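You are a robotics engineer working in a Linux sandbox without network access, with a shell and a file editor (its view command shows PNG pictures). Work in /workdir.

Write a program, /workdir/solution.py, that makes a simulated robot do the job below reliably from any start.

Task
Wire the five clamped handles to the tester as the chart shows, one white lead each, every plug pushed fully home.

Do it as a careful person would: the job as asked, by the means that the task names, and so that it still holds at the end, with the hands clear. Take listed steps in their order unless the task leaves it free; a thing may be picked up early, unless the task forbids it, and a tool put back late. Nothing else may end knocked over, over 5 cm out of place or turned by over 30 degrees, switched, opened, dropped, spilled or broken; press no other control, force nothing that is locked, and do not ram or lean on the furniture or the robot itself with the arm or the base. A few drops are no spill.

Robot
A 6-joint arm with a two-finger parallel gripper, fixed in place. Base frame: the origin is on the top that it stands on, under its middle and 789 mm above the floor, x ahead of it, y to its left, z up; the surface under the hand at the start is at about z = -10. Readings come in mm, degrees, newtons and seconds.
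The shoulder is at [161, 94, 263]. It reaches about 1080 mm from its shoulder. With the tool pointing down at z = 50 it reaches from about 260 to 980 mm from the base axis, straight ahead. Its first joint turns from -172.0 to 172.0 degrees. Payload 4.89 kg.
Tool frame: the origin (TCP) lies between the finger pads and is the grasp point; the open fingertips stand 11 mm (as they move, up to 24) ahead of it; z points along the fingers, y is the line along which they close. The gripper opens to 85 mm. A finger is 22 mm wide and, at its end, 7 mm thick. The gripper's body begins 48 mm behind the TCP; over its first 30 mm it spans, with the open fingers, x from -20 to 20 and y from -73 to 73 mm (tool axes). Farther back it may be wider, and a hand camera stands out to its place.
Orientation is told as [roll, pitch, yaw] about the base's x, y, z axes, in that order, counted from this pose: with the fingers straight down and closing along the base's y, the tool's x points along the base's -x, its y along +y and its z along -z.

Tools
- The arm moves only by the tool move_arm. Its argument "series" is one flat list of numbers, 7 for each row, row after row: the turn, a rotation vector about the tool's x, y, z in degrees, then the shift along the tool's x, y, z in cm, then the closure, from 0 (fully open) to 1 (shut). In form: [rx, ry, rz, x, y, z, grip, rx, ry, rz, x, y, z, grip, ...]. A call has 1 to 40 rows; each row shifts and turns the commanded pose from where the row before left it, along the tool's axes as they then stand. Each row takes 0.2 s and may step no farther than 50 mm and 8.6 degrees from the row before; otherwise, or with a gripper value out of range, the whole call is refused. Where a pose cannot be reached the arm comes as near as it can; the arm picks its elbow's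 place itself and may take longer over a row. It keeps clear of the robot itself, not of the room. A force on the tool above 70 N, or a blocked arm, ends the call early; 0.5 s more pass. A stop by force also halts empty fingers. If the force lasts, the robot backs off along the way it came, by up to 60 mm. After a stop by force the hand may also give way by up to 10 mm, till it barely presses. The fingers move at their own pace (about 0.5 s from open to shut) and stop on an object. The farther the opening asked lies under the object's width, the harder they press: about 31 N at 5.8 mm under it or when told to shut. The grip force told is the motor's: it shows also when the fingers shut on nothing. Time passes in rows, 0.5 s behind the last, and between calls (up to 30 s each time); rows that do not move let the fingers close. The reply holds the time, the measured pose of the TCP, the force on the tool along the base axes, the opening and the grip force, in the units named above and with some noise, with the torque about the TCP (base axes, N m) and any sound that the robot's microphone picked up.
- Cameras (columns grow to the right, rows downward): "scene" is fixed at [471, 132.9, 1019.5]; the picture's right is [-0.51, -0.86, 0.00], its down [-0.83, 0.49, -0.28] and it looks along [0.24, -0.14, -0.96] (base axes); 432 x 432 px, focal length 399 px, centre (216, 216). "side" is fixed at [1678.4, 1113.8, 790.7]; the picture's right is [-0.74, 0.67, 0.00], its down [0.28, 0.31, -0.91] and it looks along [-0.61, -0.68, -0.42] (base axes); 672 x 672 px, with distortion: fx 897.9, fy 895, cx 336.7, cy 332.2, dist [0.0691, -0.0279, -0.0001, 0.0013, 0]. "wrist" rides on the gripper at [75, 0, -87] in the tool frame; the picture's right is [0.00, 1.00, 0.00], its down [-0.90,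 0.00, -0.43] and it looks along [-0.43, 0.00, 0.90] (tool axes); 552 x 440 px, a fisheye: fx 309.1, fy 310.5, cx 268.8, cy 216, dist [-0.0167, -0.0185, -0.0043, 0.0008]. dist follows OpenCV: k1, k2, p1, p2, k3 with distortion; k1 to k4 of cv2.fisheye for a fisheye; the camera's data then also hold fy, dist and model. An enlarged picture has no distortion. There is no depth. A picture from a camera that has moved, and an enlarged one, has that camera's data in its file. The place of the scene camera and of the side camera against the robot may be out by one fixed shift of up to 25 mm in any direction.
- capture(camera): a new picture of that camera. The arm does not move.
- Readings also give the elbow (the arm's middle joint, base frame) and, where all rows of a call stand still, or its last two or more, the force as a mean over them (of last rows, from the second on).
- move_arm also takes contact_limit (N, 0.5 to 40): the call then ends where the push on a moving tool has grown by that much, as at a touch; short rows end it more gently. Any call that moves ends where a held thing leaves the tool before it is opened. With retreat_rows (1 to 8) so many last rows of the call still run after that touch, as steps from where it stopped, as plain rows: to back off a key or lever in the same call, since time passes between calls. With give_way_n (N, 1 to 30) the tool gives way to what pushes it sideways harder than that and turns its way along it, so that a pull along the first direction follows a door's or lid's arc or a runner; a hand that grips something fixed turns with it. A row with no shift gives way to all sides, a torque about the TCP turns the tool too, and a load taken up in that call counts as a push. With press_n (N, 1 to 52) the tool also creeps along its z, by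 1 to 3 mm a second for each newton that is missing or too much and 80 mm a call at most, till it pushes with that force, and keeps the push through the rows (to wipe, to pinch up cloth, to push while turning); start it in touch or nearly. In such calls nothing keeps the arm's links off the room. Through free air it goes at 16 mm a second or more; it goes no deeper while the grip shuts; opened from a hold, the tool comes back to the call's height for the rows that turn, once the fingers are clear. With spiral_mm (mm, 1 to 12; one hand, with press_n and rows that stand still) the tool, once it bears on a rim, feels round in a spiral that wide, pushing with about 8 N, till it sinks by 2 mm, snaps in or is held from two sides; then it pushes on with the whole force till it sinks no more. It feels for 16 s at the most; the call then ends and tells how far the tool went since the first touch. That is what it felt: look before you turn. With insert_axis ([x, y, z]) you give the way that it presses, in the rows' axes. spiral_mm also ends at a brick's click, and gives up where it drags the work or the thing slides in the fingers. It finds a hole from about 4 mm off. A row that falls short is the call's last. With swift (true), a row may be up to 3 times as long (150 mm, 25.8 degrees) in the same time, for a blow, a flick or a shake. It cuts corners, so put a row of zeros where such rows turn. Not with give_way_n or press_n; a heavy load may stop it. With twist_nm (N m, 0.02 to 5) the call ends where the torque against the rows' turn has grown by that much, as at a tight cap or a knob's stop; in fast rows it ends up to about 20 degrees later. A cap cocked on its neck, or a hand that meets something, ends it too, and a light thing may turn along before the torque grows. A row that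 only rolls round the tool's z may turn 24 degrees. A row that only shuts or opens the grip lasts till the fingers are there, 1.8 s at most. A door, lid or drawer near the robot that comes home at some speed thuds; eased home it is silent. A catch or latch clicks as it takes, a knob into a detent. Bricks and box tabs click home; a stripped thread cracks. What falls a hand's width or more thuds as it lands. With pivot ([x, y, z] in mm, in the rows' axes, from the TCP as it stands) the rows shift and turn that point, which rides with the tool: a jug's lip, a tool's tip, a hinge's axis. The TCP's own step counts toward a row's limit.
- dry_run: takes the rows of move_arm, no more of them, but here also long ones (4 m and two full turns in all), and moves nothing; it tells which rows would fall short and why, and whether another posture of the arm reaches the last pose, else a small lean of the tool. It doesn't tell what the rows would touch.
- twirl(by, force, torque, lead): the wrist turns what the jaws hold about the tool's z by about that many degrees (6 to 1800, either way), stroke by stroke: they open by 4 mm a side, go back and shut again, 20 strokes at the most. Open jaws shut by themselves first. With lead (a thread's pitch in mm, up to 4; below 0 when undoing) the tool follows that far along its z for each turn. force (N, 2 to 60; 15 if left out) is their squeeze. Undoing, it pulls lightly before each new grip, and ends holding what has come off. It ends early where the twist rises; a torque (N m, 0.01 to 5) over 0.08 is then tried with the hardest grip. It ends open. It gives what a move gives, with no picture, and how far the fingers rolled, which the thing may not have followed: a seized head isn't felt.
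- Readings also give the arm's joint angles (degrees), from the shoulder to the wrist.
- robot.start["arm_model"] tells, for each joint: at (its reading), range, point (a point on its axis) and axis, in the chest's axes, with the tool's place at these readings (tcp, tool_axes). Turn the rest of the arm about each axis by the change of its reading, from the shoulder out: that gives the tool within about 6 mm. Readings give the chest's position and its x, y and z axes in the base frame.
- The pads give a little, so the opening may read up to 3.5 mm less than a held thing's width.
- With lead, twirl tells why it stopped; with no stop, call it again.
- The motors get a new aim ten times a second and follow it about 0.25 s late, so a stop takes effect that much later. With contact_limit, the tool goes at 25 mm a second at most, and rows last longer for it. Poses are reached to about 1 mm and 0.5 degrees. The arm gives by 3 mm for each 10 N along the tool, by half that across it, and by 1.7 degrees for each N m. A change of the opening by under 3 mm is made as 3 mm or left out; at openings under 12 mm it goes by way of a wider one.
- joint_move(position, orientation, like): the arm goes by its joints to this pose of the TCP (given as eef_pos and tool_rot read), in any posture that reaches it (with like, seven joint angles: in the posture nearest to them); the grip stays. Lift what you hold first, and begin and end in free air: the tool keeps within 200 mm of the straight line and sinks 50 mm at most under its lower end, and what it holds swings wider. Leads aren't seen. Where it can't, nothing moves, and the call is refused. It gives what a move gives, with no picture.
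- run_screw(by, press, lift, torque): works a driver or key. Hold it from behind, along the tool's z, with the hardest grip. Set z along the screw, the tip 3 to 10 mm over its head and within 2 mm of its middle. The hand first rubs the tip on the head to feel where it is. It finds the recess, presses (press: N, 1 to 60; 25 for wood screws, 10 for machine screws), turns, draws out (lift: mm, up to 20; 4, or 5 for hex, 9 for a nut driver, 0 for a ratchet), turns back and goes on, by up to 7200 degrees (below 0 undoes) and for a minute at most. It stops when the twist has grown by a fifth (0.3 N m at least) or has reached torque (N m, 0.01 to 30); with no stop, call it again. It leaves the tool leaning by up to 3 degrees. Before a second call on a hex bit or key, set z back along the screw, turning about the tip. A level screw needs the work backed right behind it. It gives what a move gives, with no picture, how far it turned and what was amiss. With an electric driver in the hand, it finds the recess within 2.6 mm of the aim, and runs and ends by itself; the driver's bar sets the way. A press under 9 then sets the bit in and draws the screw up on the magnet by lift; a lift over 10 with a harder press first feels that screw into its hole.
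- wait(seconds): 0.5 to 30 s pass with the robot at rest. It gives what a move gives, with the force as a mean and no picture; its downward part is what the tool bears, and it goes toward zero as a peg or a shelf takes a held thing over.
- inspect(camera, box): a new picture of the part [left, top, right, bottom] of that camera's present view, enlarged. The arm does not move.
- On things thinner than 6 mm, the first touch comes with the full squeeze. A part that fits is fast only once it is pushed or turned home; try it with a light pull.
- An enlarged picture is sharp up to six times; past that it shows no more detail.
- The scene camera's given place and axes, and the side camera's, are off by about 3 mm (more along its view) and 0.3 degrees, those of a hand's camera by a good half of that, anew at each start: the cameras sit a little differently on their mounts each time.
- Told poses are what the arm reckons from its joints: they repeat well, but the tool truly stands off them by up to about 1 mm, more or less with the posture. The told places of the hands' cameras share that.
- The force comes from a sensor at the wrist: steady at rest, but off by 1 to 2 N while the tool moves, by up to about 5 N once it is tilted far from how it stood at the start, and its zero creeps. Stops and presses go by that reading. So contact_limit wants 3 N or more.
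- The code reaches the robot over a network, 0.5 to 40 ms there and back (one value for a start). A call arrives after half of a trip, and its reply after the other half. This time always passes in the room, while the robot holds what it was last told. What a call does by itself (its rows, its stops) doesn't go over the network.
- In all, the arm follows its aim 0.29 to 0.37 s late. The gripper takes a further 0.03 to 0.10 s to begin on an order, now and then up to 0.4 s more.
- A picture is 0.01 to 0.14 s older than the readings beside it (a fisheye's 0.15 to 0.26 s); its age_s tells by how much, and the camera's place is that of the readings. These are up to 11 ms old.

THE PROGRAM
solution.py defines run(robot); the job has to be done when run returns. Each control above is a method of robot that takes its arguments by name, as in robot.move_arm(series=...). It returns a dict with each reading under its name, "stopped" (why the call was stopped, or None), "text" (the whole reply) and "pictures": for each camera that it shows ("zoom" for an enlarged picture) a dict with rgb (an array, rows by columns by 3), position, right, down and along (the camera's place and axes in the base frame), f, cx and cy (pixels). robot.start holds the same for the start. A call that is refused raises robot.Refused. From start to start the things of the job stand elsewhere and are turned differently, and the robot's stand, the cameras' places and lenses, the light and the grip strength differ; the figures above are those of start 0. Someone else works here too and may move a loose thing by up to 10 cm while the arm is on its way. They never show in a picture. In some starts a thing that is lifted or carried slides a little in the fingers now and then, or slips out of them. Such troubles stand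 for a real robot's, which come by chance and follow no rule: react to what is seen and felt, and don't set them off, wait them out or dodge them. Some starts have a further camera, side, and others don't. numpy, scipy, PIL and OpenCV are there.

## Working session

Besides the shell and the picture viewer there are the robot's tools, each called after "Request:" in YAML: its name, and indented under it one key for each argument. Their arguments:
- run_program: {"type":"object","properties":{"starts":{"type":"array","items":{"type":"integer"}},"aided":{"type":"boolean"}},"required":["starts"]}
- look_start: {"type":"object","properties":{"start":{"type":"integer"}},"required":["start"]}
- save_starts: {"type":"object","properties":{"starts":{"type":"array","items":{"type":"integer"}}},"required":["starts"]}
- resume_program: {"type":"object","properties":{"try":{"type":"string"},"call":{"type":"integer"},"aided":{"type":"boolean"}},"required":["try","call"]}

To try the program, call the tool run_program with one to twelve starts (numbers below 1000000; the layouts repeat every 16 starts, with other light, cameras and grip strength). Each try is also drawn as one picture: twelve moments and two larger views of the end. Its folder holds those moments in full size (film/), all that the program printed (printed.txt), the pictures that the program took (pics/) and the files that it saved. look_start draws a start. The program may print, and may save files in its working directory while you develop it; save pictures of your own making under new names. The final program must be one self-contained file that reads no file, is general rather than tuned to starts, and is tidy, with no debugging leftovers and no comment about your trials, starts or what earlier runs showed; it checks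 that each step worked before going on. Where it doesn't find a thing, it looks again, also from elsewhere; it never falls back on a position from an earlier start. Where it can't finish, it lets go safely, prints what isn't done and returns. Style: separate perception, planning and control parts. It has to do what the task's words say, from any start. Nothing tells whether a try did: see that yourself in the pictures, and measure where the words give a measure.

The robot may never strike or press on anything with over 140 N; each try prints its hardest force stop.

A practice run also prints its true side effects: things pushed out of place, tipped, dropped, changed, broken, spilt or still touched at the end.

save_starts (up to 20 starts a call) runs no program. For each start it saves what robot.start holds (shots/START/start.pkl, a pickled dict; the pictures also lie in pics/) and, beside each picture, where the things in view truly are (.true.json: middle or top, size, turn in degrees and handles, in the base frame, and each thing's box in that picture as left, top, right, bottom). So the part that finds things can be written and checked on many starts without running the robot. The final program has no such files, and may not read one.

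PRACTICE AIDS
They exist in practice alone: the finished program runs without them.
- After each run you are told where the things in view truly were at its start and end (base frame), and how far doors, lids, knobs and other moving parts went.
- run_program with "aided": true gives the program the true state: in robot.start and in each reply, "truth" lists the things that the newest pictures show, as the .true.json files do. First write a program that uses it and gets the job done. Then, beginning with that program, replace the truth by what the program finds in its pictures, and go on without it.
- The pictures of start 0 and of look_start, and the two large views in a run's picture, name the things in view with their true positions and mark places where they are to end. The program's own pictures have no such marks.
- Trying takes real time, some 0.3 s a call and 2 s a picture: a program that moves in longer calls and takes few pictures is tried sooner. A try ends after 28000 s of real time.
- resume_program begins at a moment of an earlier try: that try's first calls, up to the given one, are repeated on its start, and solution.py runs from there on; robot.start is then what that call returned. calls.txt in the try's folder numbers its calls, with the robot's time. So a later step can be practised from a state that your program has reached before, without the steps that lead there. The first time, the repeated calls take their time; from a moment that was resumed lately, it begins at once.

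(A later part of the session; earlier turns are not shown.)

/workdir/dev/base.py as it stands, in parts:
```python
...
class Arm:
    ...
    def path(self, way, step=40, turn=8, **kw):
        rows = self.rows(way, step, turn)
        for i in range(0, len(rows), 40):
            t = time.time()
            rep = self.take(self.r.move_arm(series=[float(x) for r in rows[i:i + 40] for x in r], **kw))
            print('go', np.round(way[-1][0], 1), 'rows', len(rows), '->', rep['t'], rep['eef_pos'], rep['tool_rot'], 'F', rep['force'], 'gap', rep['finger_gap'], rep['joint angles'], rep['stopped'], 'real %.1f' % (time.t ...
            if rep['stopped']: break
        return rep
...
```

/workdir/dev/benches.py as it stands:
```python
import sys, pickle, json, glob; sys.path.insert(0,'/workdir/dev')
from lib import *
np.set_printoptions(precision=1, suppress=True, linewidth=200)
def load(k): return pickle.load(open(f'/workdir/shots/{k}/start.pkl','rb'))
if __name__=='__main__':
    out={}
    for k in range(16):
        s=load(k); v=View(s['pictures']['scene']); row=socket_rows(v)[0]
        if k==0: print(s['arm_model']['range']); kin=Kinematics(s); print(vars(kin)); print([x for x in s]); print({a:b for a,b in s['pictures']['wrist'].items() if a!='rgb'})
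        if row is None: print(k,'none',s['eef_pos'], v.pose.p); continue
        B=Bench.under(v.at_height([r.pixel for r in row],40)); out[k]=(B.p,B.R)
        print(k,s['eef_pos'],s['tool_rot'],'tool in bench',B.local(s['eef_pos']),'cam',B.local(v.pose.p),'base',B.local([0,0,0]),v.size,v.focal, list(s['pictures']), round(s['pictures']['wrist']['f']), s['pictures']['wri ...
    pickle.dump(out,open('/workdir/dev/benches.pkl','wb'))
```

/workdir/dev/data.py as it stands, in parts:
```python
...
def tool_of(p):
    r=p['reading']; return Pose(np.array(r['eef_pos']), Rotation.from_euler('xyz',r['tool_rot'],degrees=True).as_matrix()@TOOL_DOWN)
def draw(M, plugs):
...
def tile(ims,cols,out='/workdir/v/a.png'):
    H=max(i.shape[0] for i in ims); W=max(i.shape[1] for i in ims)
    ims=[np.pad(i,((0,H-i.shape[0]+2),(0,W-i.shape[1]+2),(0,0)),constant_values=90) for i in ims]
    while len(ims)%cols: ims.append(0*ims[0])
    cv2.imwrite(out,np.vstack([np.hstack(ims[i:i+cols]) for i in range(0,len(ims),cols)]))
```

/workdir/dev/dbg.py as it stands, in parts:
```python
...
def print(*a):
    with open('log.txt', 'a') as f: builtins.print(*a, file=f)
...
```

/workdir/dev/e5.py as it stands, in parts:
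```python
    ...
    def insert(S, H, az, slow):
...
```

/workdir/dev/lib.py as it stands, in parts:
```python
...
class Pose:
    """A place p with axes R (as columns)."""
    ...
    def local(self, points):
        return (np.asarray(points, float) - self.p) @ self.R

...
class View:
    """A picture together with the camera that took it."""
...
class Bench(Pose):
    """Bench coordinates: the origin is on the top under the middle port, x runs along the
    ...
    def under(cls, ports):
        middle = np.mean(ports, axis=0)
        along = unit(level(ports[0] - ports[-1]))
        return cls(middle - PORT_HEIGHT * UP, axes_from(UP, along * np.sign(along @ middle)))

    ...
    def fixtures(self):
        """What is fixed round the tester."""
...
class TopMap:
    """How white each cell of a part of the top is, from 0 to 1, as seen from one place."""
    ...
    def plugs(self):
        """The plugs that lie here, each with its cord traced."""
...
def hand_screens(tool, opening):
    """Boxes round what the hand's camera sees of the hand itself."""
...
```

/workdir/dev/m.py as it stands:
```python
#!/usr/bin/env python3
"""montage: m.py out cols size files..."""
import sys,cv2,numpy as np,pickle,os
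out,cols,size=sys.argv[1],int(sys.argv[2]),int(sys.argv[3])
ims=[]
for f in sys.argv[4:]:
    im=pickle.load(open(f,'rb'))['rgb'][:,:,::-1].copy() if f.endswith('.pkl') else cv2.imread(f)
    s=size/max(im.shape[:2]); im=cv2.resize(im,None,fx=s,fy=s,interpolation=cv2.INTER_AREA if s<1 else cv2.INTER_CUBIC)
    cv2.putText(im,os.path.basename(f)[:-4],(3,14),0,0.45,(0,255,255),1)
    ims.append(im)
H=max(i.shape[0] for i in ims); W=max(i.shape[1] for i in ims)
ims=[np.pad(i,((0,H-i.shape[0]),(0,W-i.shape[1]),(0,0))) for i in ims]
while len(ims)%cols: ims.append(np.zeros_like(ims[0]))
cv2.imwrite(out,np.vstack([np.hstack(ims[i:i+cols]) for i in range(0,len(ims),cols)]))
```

```bash
cd /workdir && cat runs/010_start32/log.txt | cut -c1-200; ls runs/010_start32
```

```text
      #1 t1.1 r1 n2  [474.2  87.  399.6] F [-0.6 -0.4  0.3] g 85.1 J6 -6.5
      #2 t3.5 r2 n8  [ 37.  -50.4 379.5] F [-0.4  0.2  0. ] g 85.1 J6 -18.0
      #4 t7.0 r4 n14  [  -0.6 -122.5  394. ] F [-0.3  0.9 -0.5] g 85.1 J6 -117.7
      #6 t9.8 r7 n10  [ 71.9 -21.8 355.6] F [-0.5 -0.6  0.4] g 85.1 J6 -146.6
      #8 t12.6 r9 n10  [ -0.4 120.9 306.2] F [-0.1 -1.1  0.4] g 85.1 J6 -74.6
      #10 t15.4 r12 n9  [-269.1   89.   249.6] F [ 0.  -1.3 -0.1] g 85.1 J6 -53.7
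<survey @11 None [  60.6  -59.9  120.9 -120.1    0.3] [-1.5 -0.7  1.5] 
>wire @11
      #12 t18.5 r14 n11  [-297.5   95.9  310.6] F [-0.3 -1.  -0.3] g 25.5 J6 -102.9
 <look_over @13 (. (Plug([-207.7   81.5] 26 cord246) Plug([-266.5  116.4] 40 cord351+) Plug([-195.1   32.6] 122 cord87) Plug([-253.5   45.4] 92 cord183)))  
      #14 t27.0 r21 n37  [ 99.7  13.  256.7] F [-1.3 -0.9  0.5] g 25.5 J6 164.7
 <look_over @15 (. (Plug([176.4  77.9] 97 cord354+) Plug([259.4   8.8] 157 cord348+) Plug([252.2 122.8] 118 cord354+) Plug([341.6  68.4] 95 cord348+) Plug([357.5 130.5] 112 cord351+) Plug([358.9  94.3
 >lay_out_lead @15
  <choose_lead @15 (. (Plug([-207.7   81.5] 26 cord246) Plug([-266.5  116.4] 40 cord351+) Plug([-195.1   32.6] 122 cord87) Plug([-253.5   45.4] 92 cord183)) Plug([-207.7   81.5] 26 cord246))  cpu1.9
      #16 t32.6 r27 n12  [-208.    81.1   54.1] F [-0.2  0.   0.2] g 25.5 J6 137.8
  <approach @17 ((. (Plug([-209.7   81.3] 26 cord30) Plug([-197.8   33.1] -60 cord3)) Plug([-209.7   81.3] 26 cord30)) Grasp(z[ 0.  0. -1.] w12 o26 c0 cost0.0))  
      #18 t34.1 r29 n3  [-209.6   81.4   41.3] F [ 0.2 -0.5  0.3] g 25.5 J6 137.8
      #19 t35.0 r29 n1  [-209.4   81.3   37.5] F [-0.1 -1.   0.3] g 25.5 J6 137.8
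      #20 t37.9 r31 n14 4.0 [-209.4   81.5   24.4] F [ 0.5 -0.7  0.9] g 25.5 J6 137.8 stopped in row 12: touch
      #21 t38.8 r31 n1  [-210.2   80.8   25.2] F [ 0.7 -0.1  0.3] g 25.5 J6 137.7
      #22 t39.8 r33 n1  [-209.8   80.3   25.2] F [ 0.7 -0.5  0.8] g 12.1 J6 137.8
  <close_on @22 None  
      #23 t40.9 r35 n2  [-210.    80.    49.7] F [-0.6 -0.4  0. ] g 12.1 J6 137.8
      #24 t57.7 r67 n15 8 [-210.9  104.2  449.8] F [-0.  -0.3 -0.4] g 12.1 J6 141.3
  <carry @24 None  
      #25 t66.4 r83 n40  [-126.6  104.2  327. ] F [-0.2 -0.1  0.2] g 12.1 J6 -135.6
      #26 t69.9 r90 n14  [126.4 104.   47.8] F [-0.4 -0.4 -0.3] g 12.1 J6 -131.8
  <carry @26 None  
      #27 t70.7 r91 n1  [126.5 103.8  30.6] F [ 0.1 -0.6  0.8] g 12.1 J6 -131.8
      #28 t72.6 r95 n8 4.0 [126.8 103.7  25. ] F [ 0.3 -0.1  0.8] g 12.1 J6 -131.8 stopped in row 7: touch
      #29 t73.5 r96 n1  [126.6 103.7  25.9] F [0.6 0.1 0.5] g 12.1 J6 -131.8
      #30 t74.5 r98 n1  [126.6 103.7  25.9] F [0.6 0.3 0.1] g 26.0 J6 -131.8
      #31 t76.2 r99 n5  [126.4 104.   96.2] F [-0.2 -0.1 -0.7] g 26.0 J6 -131.8
  <put_down @32 (. (Plug([177.5  78.3] 97 cord15) Plug([124.1 109.3] -51 cord48)) Plug([124.1 109.3] -51 cord48))  
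 <lay_out_lead @32 (. (Plug([177.5  78.3] 97 cord15) Plug([124.1 109.3] -51 cord48)) Plug([124.1 109.3] -51 cord48))  
 >take_plug @34
      #35 t78.6 r102 n8  [114.7 121.6  54.5] F [-0.5 -0.9  0.5] g 26.0 J6 -132.5
  <approach @36 ((. (Plug([177.   78.2] 96 cord9) Plug([125.8 106.4] -51 cord3)) Plug([125.8 106.4] -51 cord3)) Grasp(z[ 0.4 -0.5 -0.7] w12 o26 c0 cost0.0))  
  <nose_up @37 -18.71 TRUE [-0.   1.3  3.7] tilt 72 
      #38 t80.0 r105 n3  [116.3 118.   42. ] F [-0.4 -0.4 -0.4] g 26.0 J6 -133.6
      #39 t80.9 r105 n1  [115.7 118.7  38.3] F [-0.5 -1.4  0.4] g 26.0 J6 -133.5
      #40 t84.0 r107 n14 4.0 [115.6 118.7  25.1] F [-0.3 -1.2  1.2] g 26.0 J6 -133.6 stopped in row 13: touch
      #41 t84.9 r107 n1  [116.1 117.9  25.6] F [-0.8 -1.3  0.5] g 26.0 J6 -133.5
      #42 t85.9 r108 n1  [116.1 117.9  25.7] F [-0.7 -1.3  0.9] g 12.1 J6 -133.5
  <close_on @42 None  
      #43 t87.2 r111 n3  [116.5 118.1  65.2] F [-0.2 -1.1 -0.6] g 12.1 J6 -133.5
 <take_plug @43 Pose([-1.  -0.  22.3] 26.4)  
      #44 t95.9 r130 n40  [120.3  10.2  95.2] F [-0.6  0.6  0.1] g 12.1 J6 83.4
 <carry @44 None  
 >plug_in @44
  <plug_advance @45 (0.10 0.47) TRUE [-0.  -0.8  1. ] tilt 1 
      #46 t97.4 r134 n3  [120.9  10.8  92.6] F [-0.2 -0.9  0.4] g 12.1 J6 83.6
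      #47 t98.7 r137 n3  [121.   10.8  92.6] F [ 0.5 -0.4  0.1] g 12.1 J6 83.5
      #48 t99.9 r140 n3  [120.2  11.6  91.3] F [-0.2 -0.2 -0.1] g 12.1 J6 84.2
      #49 t101.3 r142 n8 4.0 [120.2  11.3  89.4] F [ 1.4 -1.5  0.1] g 12.1 J6 84.1 stopped in row 4: touch
      #50 t102.4 r145 n2  [120.3  11.4  89.3] F [-0.4 -1.4  3.4] g 12.1 J6 84.2
      #51 t103.4 r148 n2  [120.4  10.4  88.7] F [0.6 0.1 2.8] g 12.1 J6 84.0
      #52 t104.7 r151 n3  [120.8  10.   87.2] F [0.4 0.8 5.4] g 12.1 J6 84.0
      #53 t106.2 r154 n4  [121.    9.9  84.8] F [-2.3  3.   9.4] g 12.1 J6 84.0
      #54 t107.9 r158 n5  [120.9  10.1  81.5] F [-0.8  4.4 11.5] g 12.1 J6 84.0 heard: snap
      #55 t108.9 r160 n2  [120.8  10.2  81.5] F [1.1 1.  5.3] g 12.1 J6 84.0
  <push_home @55 (8.55 True)  
      #56 t110.4 r164 n1  [120.8  10.3  81.7] F [-0.8  0.2  0.9] g 26.0 J6 84.0
      #57 t111.9 r166 n4  [119.6  30.4  87.7] F [-0.4 -0.6  0.1] g 26.0 J6 85.8
  <plug_advance @58 (-1.30 0.55) TRUE [-1.2 -0.5  0.4] tilt 1 
      #59 t113.4 r168 n3  [120.1  70.2 112.6] F [-0.1 -1.3  0.3] g 26.0 J6 89.4
 <plug_in @59 (True 8.55 -1.30)  
      #62 t116.1 r171 n9  [-68.8  46.3 311. ] F [ 0.2 -0.7 -0.2] g 26.0 J6 70.9
  <look_over @65 (. (Plug([177.4  77.6] 97 cord9) Plug([-261.6   56. ] -99 cord3)))  
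 <find_free_end @65 (. (Plug([177.4  77.6] 97 cord9) Plug([-261.6   56. ] -99 cord3)) Plug([177.4  77.6] 97 cord9))  
 >take_plug @65
  <approach @65 ((. (Plug([177.4  77.6] 97 cord9) Plug([-261.6   56. ] -99 cord3)) Plug([177.4  77.6] 97 cord9)) None)  
      #66 t119.0 r174 n10  [176.8  82.6  55.7] F [-0.5 -0.4  0. ] g 26.0 J6 78.4
  <approach @67 ((. (Plug([177.4  75.8] 97 cord45)) Plug([177.4  75.8] 97 cord45)) Grasp(z[ 0.  -0.3 -1. ] w12 o26 c0 cost0.4))  
      #68 t120.5 r176 n3  [177.1  80.2  43.9] F [-0.1 -0.5 -0.1] g 26.0 J6 78.8
      #69 t121.4 r176 n1  [176.6  81.3  39.9] F [-0.1 -0.8 -0.1] g 26.0 J6 78.8
      #70 t124.4 r181 n14 4.0 [176.6  81.1  26.2] F [ 0.2 -0.6  1. ] g 26.0 J6 78.8 stopped in row 13: touch
      #71 t125.3 r183 n1  [177.   80.8  26.6] F [-0.3 -1.1  0. ] g 26.0 J6 78.9
      #72 t126.3 r185 n1  [177.   80.8  26.7] F [-0.1 -0.4  0.5] g 12.1 J6 78.9
  <close_on @72 None  
      #73 t127.4 r187 n2  [177.1  80.8  51. ] F [-0.3 -0.9 -0.6] g 12.1 J6 78.9
      #74 t131.7 r206 n18  [-41.5 100.8  49.6] F [ 1.1 -0.9 -0.1] g 12.1 J6 -69.7
  <carry @74 None  
      #75 t132.6 r210 n1  [-42.4 100.6  32.8] F [ 0.9 -0.2  0.9] g 12.1 J6 -69.9
      #76 t134.5 r217 n8 4.0 [-41.9 100.5  27.1] F [ 1.  -0.8  1.2] g 12.1 J6 -69.9 stopped in row 7: touch
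      #77 t135.3 r219 n1  [-41.6 100.4  28.1] F [ 1.2 -0.1  1.1] g 12.1 J6 -69.9
      #78 t136.4 r221 n1  [-42.  101.1  28.3] F [ 1.7 -0.2  1.2] g 25.5 J6 -69.9
      #79 t138.1 r224 n5  [-42.4 101.   97.8] F [-0.2 -0.2 -0.1] g 26.0 J6 -69.9
  <put_down @80 (. (Plug([  2.5 153.3] -34 cord3) Plug([-39.7 105.8] -140 cord39)) Plug([-39.7 105.8] -140 cord39))  
      #81 t140.9 r231 n10  [-27.8 115.7  54.9] F [-0.7  0.2  0.3] g 26.0 J6 -28.4
  <approach @82 ((. (Plug([-41.1 104.3] 40 cord3)) Plug([-41.1 104.3] 40 cord3)) None)  
      #83 t146.8 r242 n25  [-41.9 103.6  53.4] F [ 0.2 -0.3  0.1] g 26.0 J6 131.4
      #85 t152.8 r253 n25  [-42.1 103.4  52.8] F [-0.2 -0.8 -0.1] g 26.0 J6 -49.5
  <approach @86 ((. (Plug([-38.7 106.3] -140 cord27)) Plug([-38.7 106.3] -140 cord27)) Grasp(z[ 0.  0. -1.] w12 o26 c4 cost2.0))  
      #87 t154.3 r257 n3  [-39.1 105.5  42.1] F [-0.9 -0.1  0.5] g 26.0 J6 -48.1
      #88 t155.1 r258 n1  [-39.2 106.8  37.6] F [-0.3 -0.7  1.4] g 26.0 J6 -48.5
      #89 t157.2 r264 n14 4.0 [-37.9 106.7  32. ] F [-1.3 -0.   2.3] g 26.0 J6 -48.5 stopped in row 8: touch
  !!SETBACK close_on @89 the fingers came down on something
calls.txt
film
film.png
log.txt
pics
printed.txt
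rig.pkl
s003_wrist_survey.pkl
s005_wrist_survey.pkl
s007_wrist_survey.pkl
s009_wrist_survey.pkl
s011_wrist_read_chart.pkl
s013_wrist_look_over.pkl
s015_wrist_look_over.pkl
s017_wrist_approach.pkl
s032_wrist_put_down.pkl
s033_side_overview.pkl
s034_scene_overview.pkl
s036_wrist_approach.pkl
s037_wrist_take_plug.pkl
s037_wrist_take_plug.pkl.arg
s045_wrist_plug_in.pkl
s045_wrist_plug_in.pkl.arg
s058_wrist_plug_in.pkl
s058_wrist_plug_in.pkl.arg
s060_side_overview.pkl
s061_scene_overview.pkl
s063_wrist_look_over.pkl
s064_wrist_look_over.pkl
s065_wrist_look_over.pkl
s067_wrist_approach.pkl
s080_wrist_put_down.pkl
s082_wrist_approach.pkl
s084_wrist_approach.pkl
s086_wrist_approach.pkl
s090_side_overview.pkl
s091_scene_overview.pkl
solution.py
start.pkl
```

```bash
cd /workdir && for s in 33 36 39; do echo == $s; grep -v '^      #' runs/010_start$s/log.txt | cut -c1-220; done
```

```text
== 33
<survey @11 None [  60.   -60.1  120.1 -120.1   -0. ] [-2.2  0.8 -6.7] 
>wire @11
 <look_over @13 (. (Plug([-344.   -21.7] 78 cord12) Plug([-206.6   62.9] 79 cord168) Plug([-239.    36.4] 105 cord150) Plug([-296.5  -53.4] 101 cord36)))  
 <look_over @15 (. (Plug([319.3 137.6] 59 cord354+) Plug([264.6 122.8] 79 cord405+) Plug([238.2  98.6] 74 cord423) Plug([424.3  82.4] 90 cord351+) Plug([377.3 111.5] 96 cord354+) Plug([236.   67.2] -103 cord33)))  
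 >lay_out_lead @15
  <choose_lead @15 (. (Plug([-344.   -21.7] 78 cord12) Plug([-206.6   62.9] 79 cord168) Plug([-239.    36.4] 105 cord150) Plug([-296.5  -53.4] 101 cord36)) Plug([-206.6   62.9] 79 cord168))  cpu1.8
  <approach @19 ((. (Plug([-207.6   62.9] 78 cord12)) Plug([-207.6   62.9] 78 cord12)) Grasp(z[ 0.1  0.3 -1. ] w12 o26 c0 cost0.4))  
  <close_on @24 None  
  <carry @26 None  
  <carry @28 None  
  <put_down @34 (. (Plug([149.9 104.4] -47 cord36) Plug([100.6  48.8] -172 cord33)) Plug([149.9 104.4] -47 cord36))  
 <lay_out_lead @34 (. (Plug([149.9 104.4] -47 cord36) Plug([100.6  48.8] -172 cord33)) Plug([149.9 104.4] -47 cord36))  
 >take_plug @36
  <approach @38 ((. (Plug([151.1 102.7] 134 cord3) Plug([100.9  49.3] 180 cord33) Plug([135.4  49.3] -0 cord27)) Plug([151.1 102.7] 134 cord3)) None)  
  <approach @42 ((. (Plug([148.3 105.8] -46 cord18)) Plug([148.3 105.8] -46 cord18)) Grasp(z[ 0.  0. -1.] w12 o26 c0 cost0.0))  
  <close_on @47 None  
  <carry @49 None  
  <put_down @55 (. (Plug([121.9 107. ] -61 cord36)) Plug([121.9 107. ] -61 cord36))  
  <approach @57 ((. (Plug([123.2 103.8] 119 cord3)) Plug([123.2 103.8] 119 cord3)) None)  
  <approach @61 ((. (Plug([121.1 107.6] -61 cord21)) Plug([121.1 107.6] -61 cord21)) Grasp(z[ 0.  0. -1.] w12 o26 c0 cost0.0))  
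  !!SETBACK close_on @67 the fingers did not close on the lead alone
== 36
<survey @11 None [  60.1  -60.4  120.3 -120.5   -0.2] [-0.6  1.6 -3.4] 
>wire @11
 <look_over @13 (. (Plug([-338.2  -26.4] 88 cord63) Plug([-206.7   52.9] 130 cord354+) Plug([-240.9  -88.6] 21 cord30) Plug([-256.9  117.2] 94 cord354+)))  
 <look_over @15 (. (Plug([202.8 105.7] 45 cord99) Plug([202.9  84.6] 61 cord183) Plug([329.8  77. ] 98 cord354+) Plug([291.8  68.4] 104 cord354+) Plug([371.5  59.3] 82 cord354+) Plug([410.3  57.3] 78 cord354+)))  
 >lay_out_lead @15
  <choose_lead @15 (. (Plug([-338.2  -26.4] 88 cord63) Plug([-206.7   52.9] 130 cord354+) Plug([-240.9  -88.6] 21 cord30) Plug([-256.9  117.2] 94 cord354+)) Plug([-206.7   52.9] 130 cord354+))  cpu1.8
  <approach @17 ((. (Plug([-207.7   51.9] 131 cord27) Plug([-260.1  110. ] 96 cord63)) Plug([-207.7   51.9] 131 cord27)) Grasp(z[ 0.  0. -1.] w12 o26 c0 cost0.0))  
  <close_on @22 None  
  <carry @24 None  
  <carry @26 None  
  <put_down @32 (. (Plug([128.7 112.3] -61 cord63)) Plug([128.7 112.3] -61 cord63))  
 <lay_out_lead @32 (. (Plug([128.7 112.3] -61 cord63)) Plug([128.7 112.3] -61 cord63))  
 >take_plug @34
  <approach @36 ((. (Plug([129.9 110.1] 119 cord3)) Plug([129.9 110.1] 119 cord3)) None)  
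  <approach @40 ((. (Plug([128.1 112.8] -61 cord21)) Plug([128.1 112.8] -61 cord21)) Grasp(z[ 0.  0. -1.] w12 o26 c0 cost0.0))  
  <close_on @45 None  
  <carry @47 None  
  <put_down @53 (. (Plug([120.6 104.3] -69 cord45)) Plug([120.6 104.3] -69 cord45))  
  <approach @55 ((. (Plug([121.3 101.8] 111 cord3)) Plug([121.3 101.8] 111 cord3)) None)  
  <approach @59 ((. (Plug([119.9 105.9] -69 cord18)) Plug([119.9 105.9] -69 cord18)) Grasp(z[ 0.  0. -1.] w12 o26 c0 cost0.0))  
  <close_on @64 None  
  <carry @66 None  
  <put_down @72 (. (Plug([121.7 103.3] -70 cord45)) Plug([121.7 103.3] -70 cord45))  
  <approach @74 ((. (Plug([122.2 101.1] 111 cord3)) Plug([122.2 101.1] 111 cord3)) None)  
  <approach @78 ((. (Plug([121.  104.5] -69 cord21)) Plug([121.  104.5] -69 cord21)) Grasp(z[ 0.  0. -1.] w12 o26 c0 cost0.0))  
  <close_on @83 None  
  <carry @85 None  
  <put_down @91 (. (Plug([120.9 103.2] -69 cord48)) Plug([120.9 103.2] -69 cord48))  
 !!SETBACK take_plug @91 there is no room to grasp the plug
== 39
<survey @11 None [  60.5  -60.7  121.2 -121.3   -0.2] [-1.6 -0.1  0.2] 
>wire @11
 <look_over @13 (. (Plug([-279.1   92.8] 159 cord114) Plug([-259.9  147.2] 75 cord153) Plug([-246.4   40.6] 54 cord165) Plug([-213.6   16.1] 53 cord132)))  
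 <look_over @15 (. (Plug([228.  131.9] 141 cord357+) Plug([172.   79.8] 142 cord357+) Plug([321.  105.4] 64 cord357+) Plug([371.6 101.8] 76 cord357+) Plug([399.3  17.2] 113 cord168) Plug([378.4   5.9] 103 cord150)))  
 >lay_out_lead @15
  <choose_lead @15 (. (Plug([-279.1   92.8] 159 cord114) Plug([-259.9  147.2] 75 cord153) Plug([-246.4   40.6] 54 cord165) Plug([-213.6   16.1] 53 cord132)) Plug([-259.9  147.2] 75 cord153))  cpu1.7
  <approach @17 ((. (Plug([-260.6  145. ] 75 cord30)) Plug([-260.6  145. ] 75 cord30)) Grasp(z[ 0.  0. -1.] w12 o26 c0 cost0.0))  
  <close_on @22 None  
  <carry @24 None  
  <carry @26 None  
  <put_down @32 (. (Plug([124.8 106.7] -37 cord30) Plug([172.5  82. ] -45 cord3)) Plug([124.8 106.7] -37 cord30))  
 <lay_out_lead @32 (. (Plug([124.8 106.7] -37 cord30) Plug([172.5  82. ] -45 cord3)) Plug([124.8 106.7] -37 cord30))  
 >take_plug @34
  <approach @36 ((. (Plug([125.5 105.2] 143 cord3) Plug([173.1  81.3] -39 cord3)) Plug([125.5 105.2] 143 cord3)) None)  
  <approach @40 ((. (Plug([173.7  81.3] 141 cord3) Plug([123.2 107.2] -38 cord21)) Plug([123.2 107.2] -38 cord21)) Grasp(z[ 0.  0. -1.] w12 o26 c0 cost0.0))  
  <close_on @45 None  
  <carry @47 None  
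  <put_down @53 (. (Plug([123.7 104.1] -40 cord21) Plug([171.8  82.9] -57 cord3)) Plug([123.7 104.1] -40 cord21))  
  <approach @55 ((. (Plug([123.7 101.9] 140 cord3) Plug([172.8  81.5] -40 cord3) Plug([74.9 48.9] -180 cord15+) Plug([128.6  48.8] -0 cord15+)) Plug([123.7 101.9] 140 cord3)) None)  
  <approach @59 ((. (Plug([121.5 104.4] -42 cord21) Plug([173.7  81.6] 141 cord3)) Plug([121.5 104.4] -42 cord21)) Grasp(z[ 0.  0. -1.] w12 o26 c0 cost0.0))  
  <close_on @64 None  
  <carry @66 None  
  <put_down @72 (. (Plug([123.9 103.4] -41 cord24) Plug([171.7  83. ] -58 cord3)) Plug([123.9 103.4] -41 cord24))  
  <approach @74 ((. (Plug([123.9 101.2] 139 cord3) Plug([172.6  81.7] -39 cord3) Plug([134.4  48.7] -0 cord18+) Plug([77.7 48.7] -179 cord18+)) Plug([123.9 101.2] 139 cord3)) None)  
  <approach @78 ((. (Plug([121.8 103.9] -42 cord21) Plug([173.7  81.9] -39 cord3)) Plug([121.8 103.9] -42 cord21)) Grasp(z[ 0.  0. -1.] w12 o26 c0 cost0.0))  
  <close_on @83 None  
  <carry @85 None  
  <put_down @91 (. (Plug([123.9 103.3] -41 cord24) Plug([171.7  82.9] -57 cord3)) Plug([123.9 103.3] -41 cord24))  
 !!SETBACK take_plug @91 there is no room to grasp the plug
```

```bash
cd /workdir/runs/010_start32 && python3 ../../dev/m.py ../../v/a.png 4 400 s017*.pkl s032*.pkl s033*.pkl s036*.pkl s037*.pkl s045*.pkl s058*.pkl s060*.pkl s061*.pkl s063*.pkl s064*.pkl s065*.pkl
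```

```text
(no output)
```

View /workdir/v/a.png

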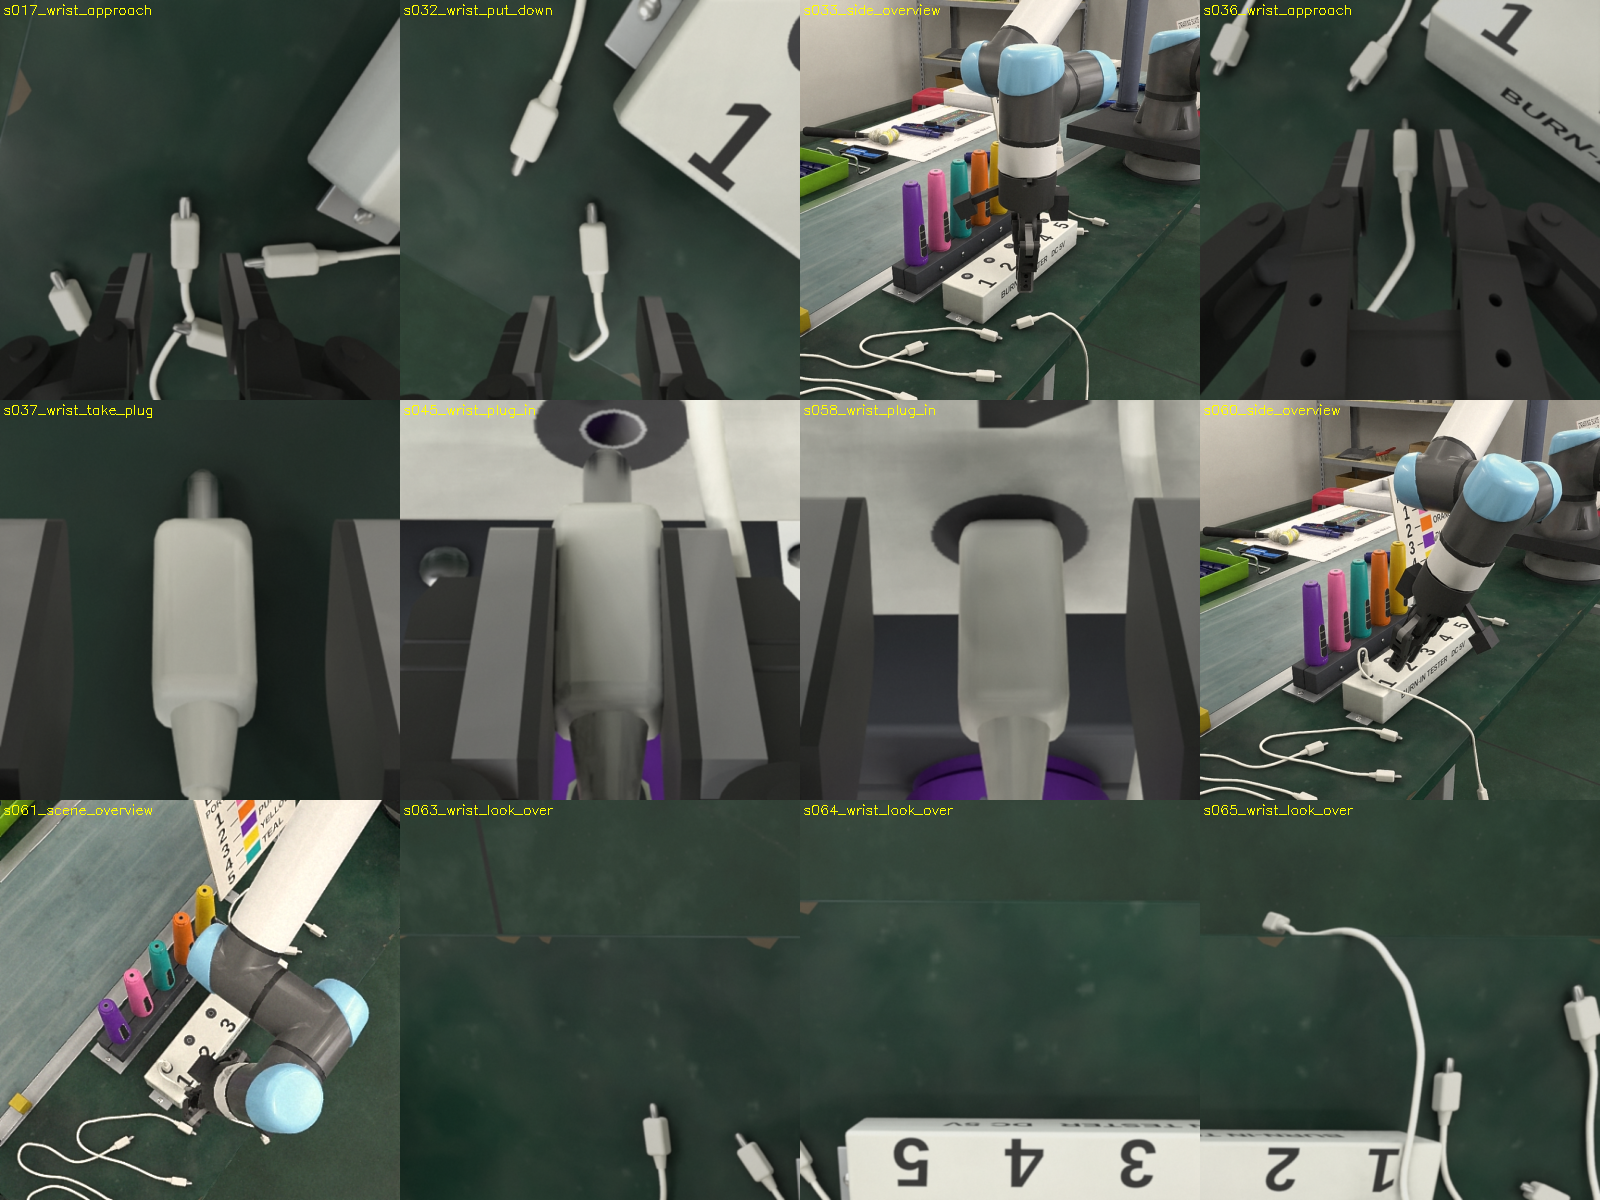

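```bash
cd /workdir/runs && ls 010_start3[369]/*overview* | head -30; python3 ../dev/m.py ../v/a.png 4 400 $(ls 010_start33/*overview*|head -2) $(ls 010_start36/*overview*|head -2) $(ls 010_start39/*overview*|head -2) 010_start36/s036*.pkl 010_start39/s036*.pkl; ls 010_start32/film
```

```text
010_start33/s035_side_overview.pkl
010_start33/s036_scene_overview.pkl
010_start33/s068_side_overview.pkl
010_start33/s069_scene_overview.pkl
010_start36/s033_side_overview.pkl
010_start36/s034_scene_overview.pkl
010_start36/s092_side_overview.pkl
010_start36/s093_scene_overview.pkl
010_start39/s033_side_overview.pkl
010_start39/s034_scene_overview.pkl
010_start39/s092_side_overview.pkl
010_start39/s093_scene_overview.pkl
00_0s.png
01_13s.png
02_27s.png
03_33s.png
04_58s.png
05_73s.png
06_84s.png
07_101s.png
08_116s.png
09_124s.png
10_141s.png
11_157s.png
```

View /workdir/v/a.png

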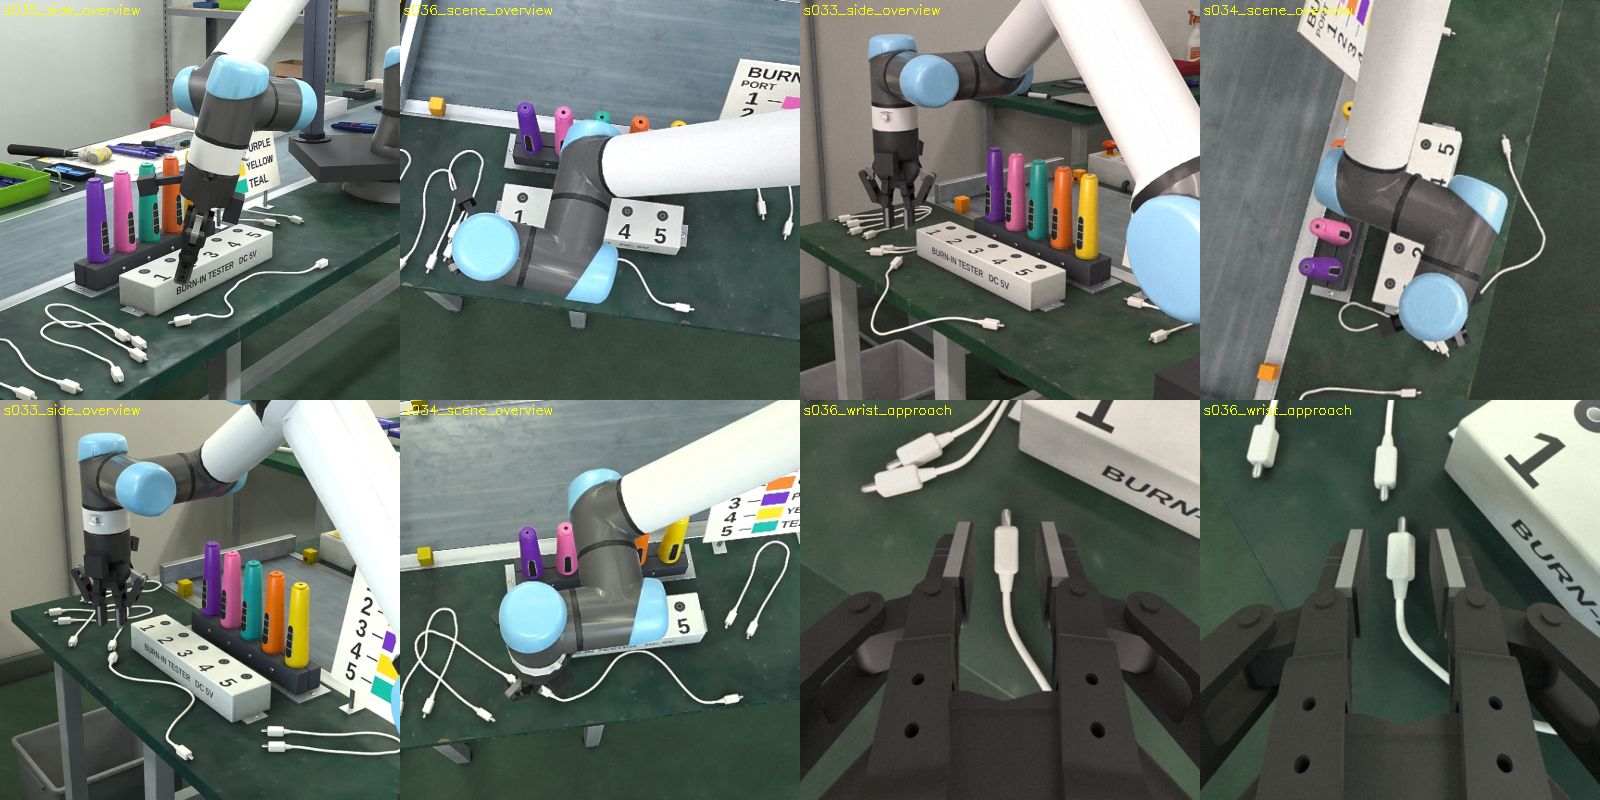

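View /workdir/runs/010_start32/film.png

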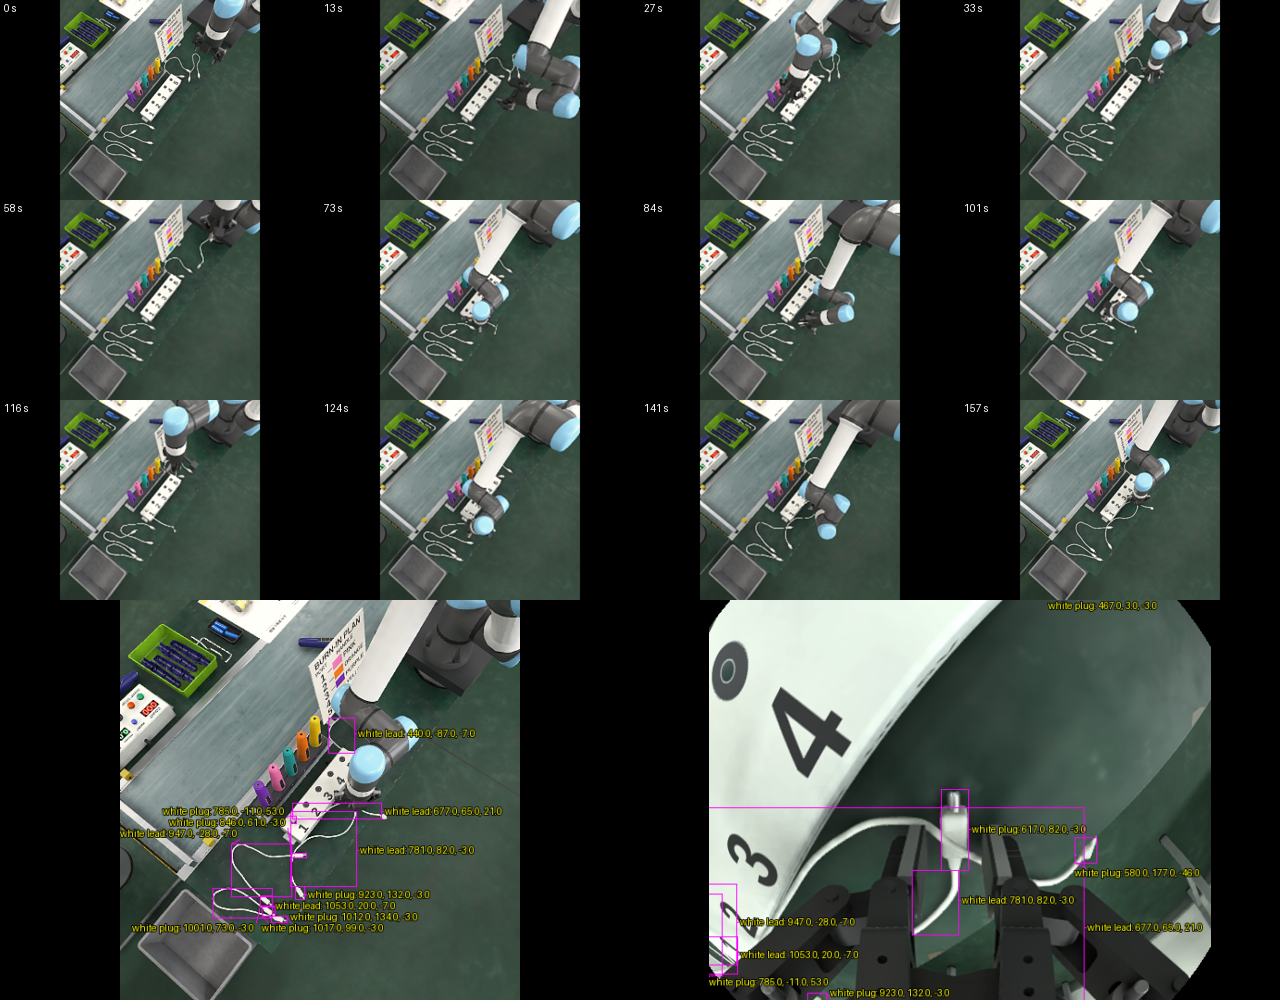

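```bash
cd /workdir
cat >> dev/data.py <<'E'
def rig_of(d):
    ports,handles,p,R=pickle.load(open(d+'/rig.pkl','rb')); return Bench.under(ports),ports,handles,Pose(p,R)
def pic_of(d,n): return pickle.load(open(glob.glob(d+'/s%03d_*.pkl'%n)[0],'rb'))
def map_at(d,ns,area,cell):
    B,_,_,c=rig_of(d); ps=[pic_of(d,n) for n in ns]
    return TopMap([View(p,c) for p in ps],B,area,cell,B.fixtures()+hand_screens(tool_of(ps[0]),ps[0]['reading']['finger_gap']))
def desc(B,x): return '(%s %.0f c%d%s)' % (B.local(x.p)[:2].round(1), np.degrees(np.arctan2(*(x.R[:, 0] @ B.R)[1::-1])), 3 * len(x.cord), '+' if x.partner else '')
E
cat > /tmp/t7.py <<'E'
import sys; sys.path.insert(0,'/workdir/dev')
from data import *
ims=[]
for d,n,c in [(36,36,(129,111)),(39,36,(125,105)),(33,38,(150,103)),(32,17,(-208,81)),(39,55,(123,102)),(32,82,(-41,104)),(39,32,(125,106)),(32,80,(-41,104))]:
    d='/workdir/runs/010_start%d'%d; c=np.array(c); M=map_at(d,[n],(c-60,c+60),0.4); P=M.plugs(); ims.append(draw(M,P)); print([desc(rig_of(d)[0],p) for p in P])
tile(ims,4)
E
python3 /tmp/t7.py
```

```text
['([129.9 110.1] 119 c3)']
['([125.5 105.2] 143 c3)', '([173.2  81.2] -39 c3)']
['([151.1 102.7] 134 c3)', '([104.9  48.6] 180 c27)', '([134.4  48.6] -0 c27)']
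['([-209.7   81.3] 26 c30)', '([-197.9   33.1] -63 c3)']
['([123.6 101.9] 140 c3)', '([172.6  81.6] -41 c3)', '([77.8 48.1] -179 c15+)', '([131.6  48. ] -0 c15+)']
['([-41.1 104.3] 40 c3)']
['([173.3  81.6] -39 c3)', '([124.8 106.7] -37 c30)']
['([  2.7 153.1] -34 c3)', '([-39.6 105.8] -140 c39)']
```

View /workdir/v/a.png

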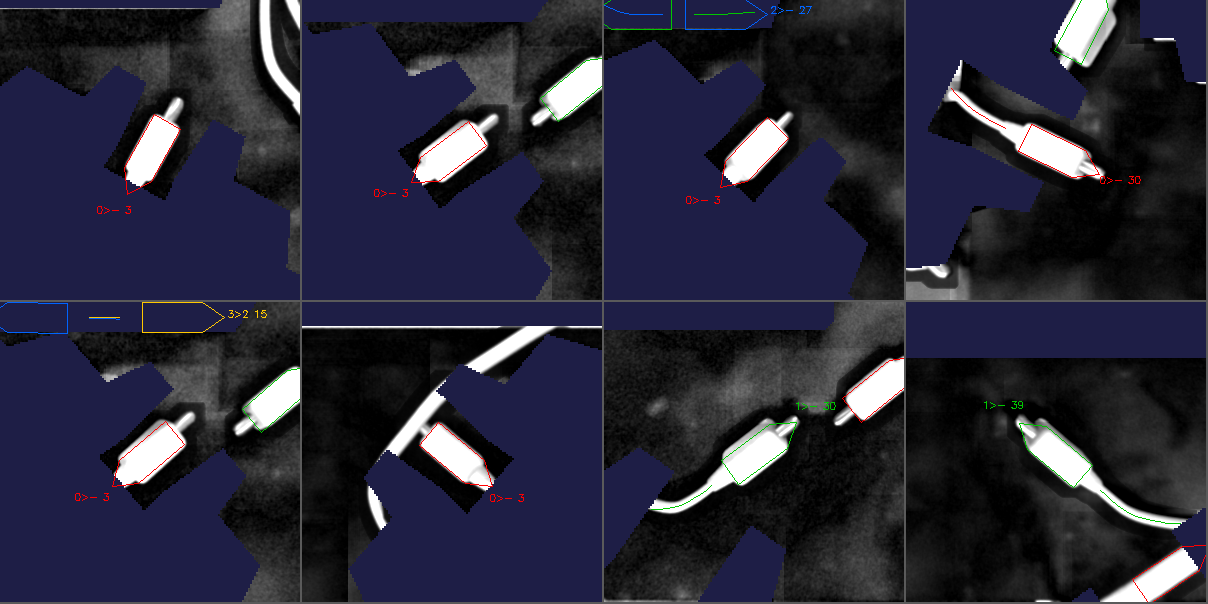

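```bash
cd /workdir && cat /tmp/t5.py; cat /tmp/t6.py; cat dev/benches.py
```

```text
import sys; sys.path.insert(0,'/workdir/dev')
from data import *
ims=[]; errs=[]
for k in (16,18,19,20,21,22,23,25,26,27):
    d=f'/workdir/runs/009_start{k}'; S=survey_of(d,len(sys.argv)>1); B=Bench.under(S.ports)
    for tag,area in (('far', ((80, -150), (434, 180))), ('near', ((-480, -150), (-115, 180)))):
        p=pickle.load(open(glob.glob(d+f'/s*_{tag}.pkl')[0],'rb')); t=time.time()
        M=TopMap([View(p,S.correction)],B,area,1.0,B.fixtures()+hand_screens(tool_of(p),26)); t1=time.time(); P=M.plugs(); t2=time.time()
        if tag!='strip': ims.append(draw(M,P))
        T=[t for t in p['truth'] if t['name']=='white plug']
        for q in P:
            t=min(T,key=lambda t:norm(q.p-t['centre'])); e=[*q.local(t['centre'])[:2],(t['yaw']-90-np.degrees(np.arctan2(q.R[1,0],q.R[0,0]))+180)%360-180]
            errs.append(e)
            if np.abs(e).max()>4: print(k,tag,'bad',B.local(q.p),np.array(e))
        for t in T:
            if M.sample(M.seen,np.array([t['centre']]))[0]>0.5 and not any(norm(q.p-t['centre'])<8 for q in P): print(k,tag,'missed',B.local(t['centre']))
errs=np.array(errs); print(len(errs),np.median(errs,0),np.median(np.abs(errs),0),t2-t1)
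tile(ims,5)
import sys; sys.path.insert(0,'/workdir/dev')
from data import *
for k in (16,18,19,20,21,22,23,25,26,27):
    d=f'/workdir/runs/009_start{k}'; S=survey_of(d); B=Bench.under(S.ports); W=Workspace(Kinematics(load(k-16)),B); out=[]
    t=time.time()
    for tag,area in (('far', FAR_END), ('near', NEAR_END)):
        p=pickle.load(open(glob.glob(d+f'/s*_{tag}.pkl')[0],'rb'))
        M=TopMap([View(p,S.correction)],B,area,1.0,B.fixtures()+hand_screens(tool_of(p),26)); P=M.plugs()
        for q in P:
            g=moving_grasp(W,M,P,q)
            if not g: out.append('none%s'%B.local(q.p)[:2].round()); continue
            R=Routes(W,g.held); a=R.aloft(g.tool.shifted(25*UP)); b=a and R.lay_out(a[-1],-250,70); c=a and R.lay_out(a[-1],-170,150)
            out.append('%.1f:%s,%s,%s'%(g.cost,a and len(a),b and len(b),c and len(c)))
    print(k,' '.join(out),round(time.time()-t,1))
    R=Routes(W,fingers_at(45).inverse()); out=[]
    for i,h in enumerate([1,3,0,4,2]):
        x=B.local(S.ports[i])[0]
        for r in (R.to_port(R.tool(min(x+70,150),105,46,-50),S.ports[i]),R.to_handle(R.tool(x-160,105,46,-130),S.ports[i],S.handles[h])):
            out.append(r and '%d/%d/%d'%(len(r),*np.min(W.room(r,12),axis=1)))
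        W.add_cord(S.ports[i],S.handles[h])
    print('   ',out,[W.room([looking(B.world(e), B.chart().world([0, 0, 40]), B.R[:, 1])],85)[0][0].round() for e in Job.CHART_VIEWS])
import sys, pickle, json, glob; sys.path.insert(0,'/workdir/dev')
from lib import *
np.set_printoptions(precision=1, suppress=True, linewidth=200)
def load(k): return pickle.load(open(f'/workdir/shots/{k}/start.pkl','rb'))
if __name__=='__main__':
    out={}
    for k in range(16):
        s=load(k); v=View(s['pictures']['scene']); row=socket_rows(v)[0]
        if k==0: print(s['arm_model']['range']); kin=Kinematics(s); print(vars(kin)); print([x for x in s]); print({a:b for a,b in s['pictures']['wrist'].items() if a!='rgb'})
        if row is None: print(k,'none',s['eef_pos'], v.pose.p); continue
        B=Bench.under(v.at_height([r.pixel for r in row],40)); out[k]=(B.p,B.R)
        print(k,s['eef_pos'],s['tool_rot'],'tool in bench',B.local(s['eef_pos']),'cam',B.local(v.pose.p),'base',B.local([0,0,0]),v.size,v.focal, list(s['pictures']), round(s['pictures']['wrist']['f']), s['pictures']['wrist'].get('model'))
    pickle.dump(out,open('/workdir/dev/benches.pkl','wb'))
```

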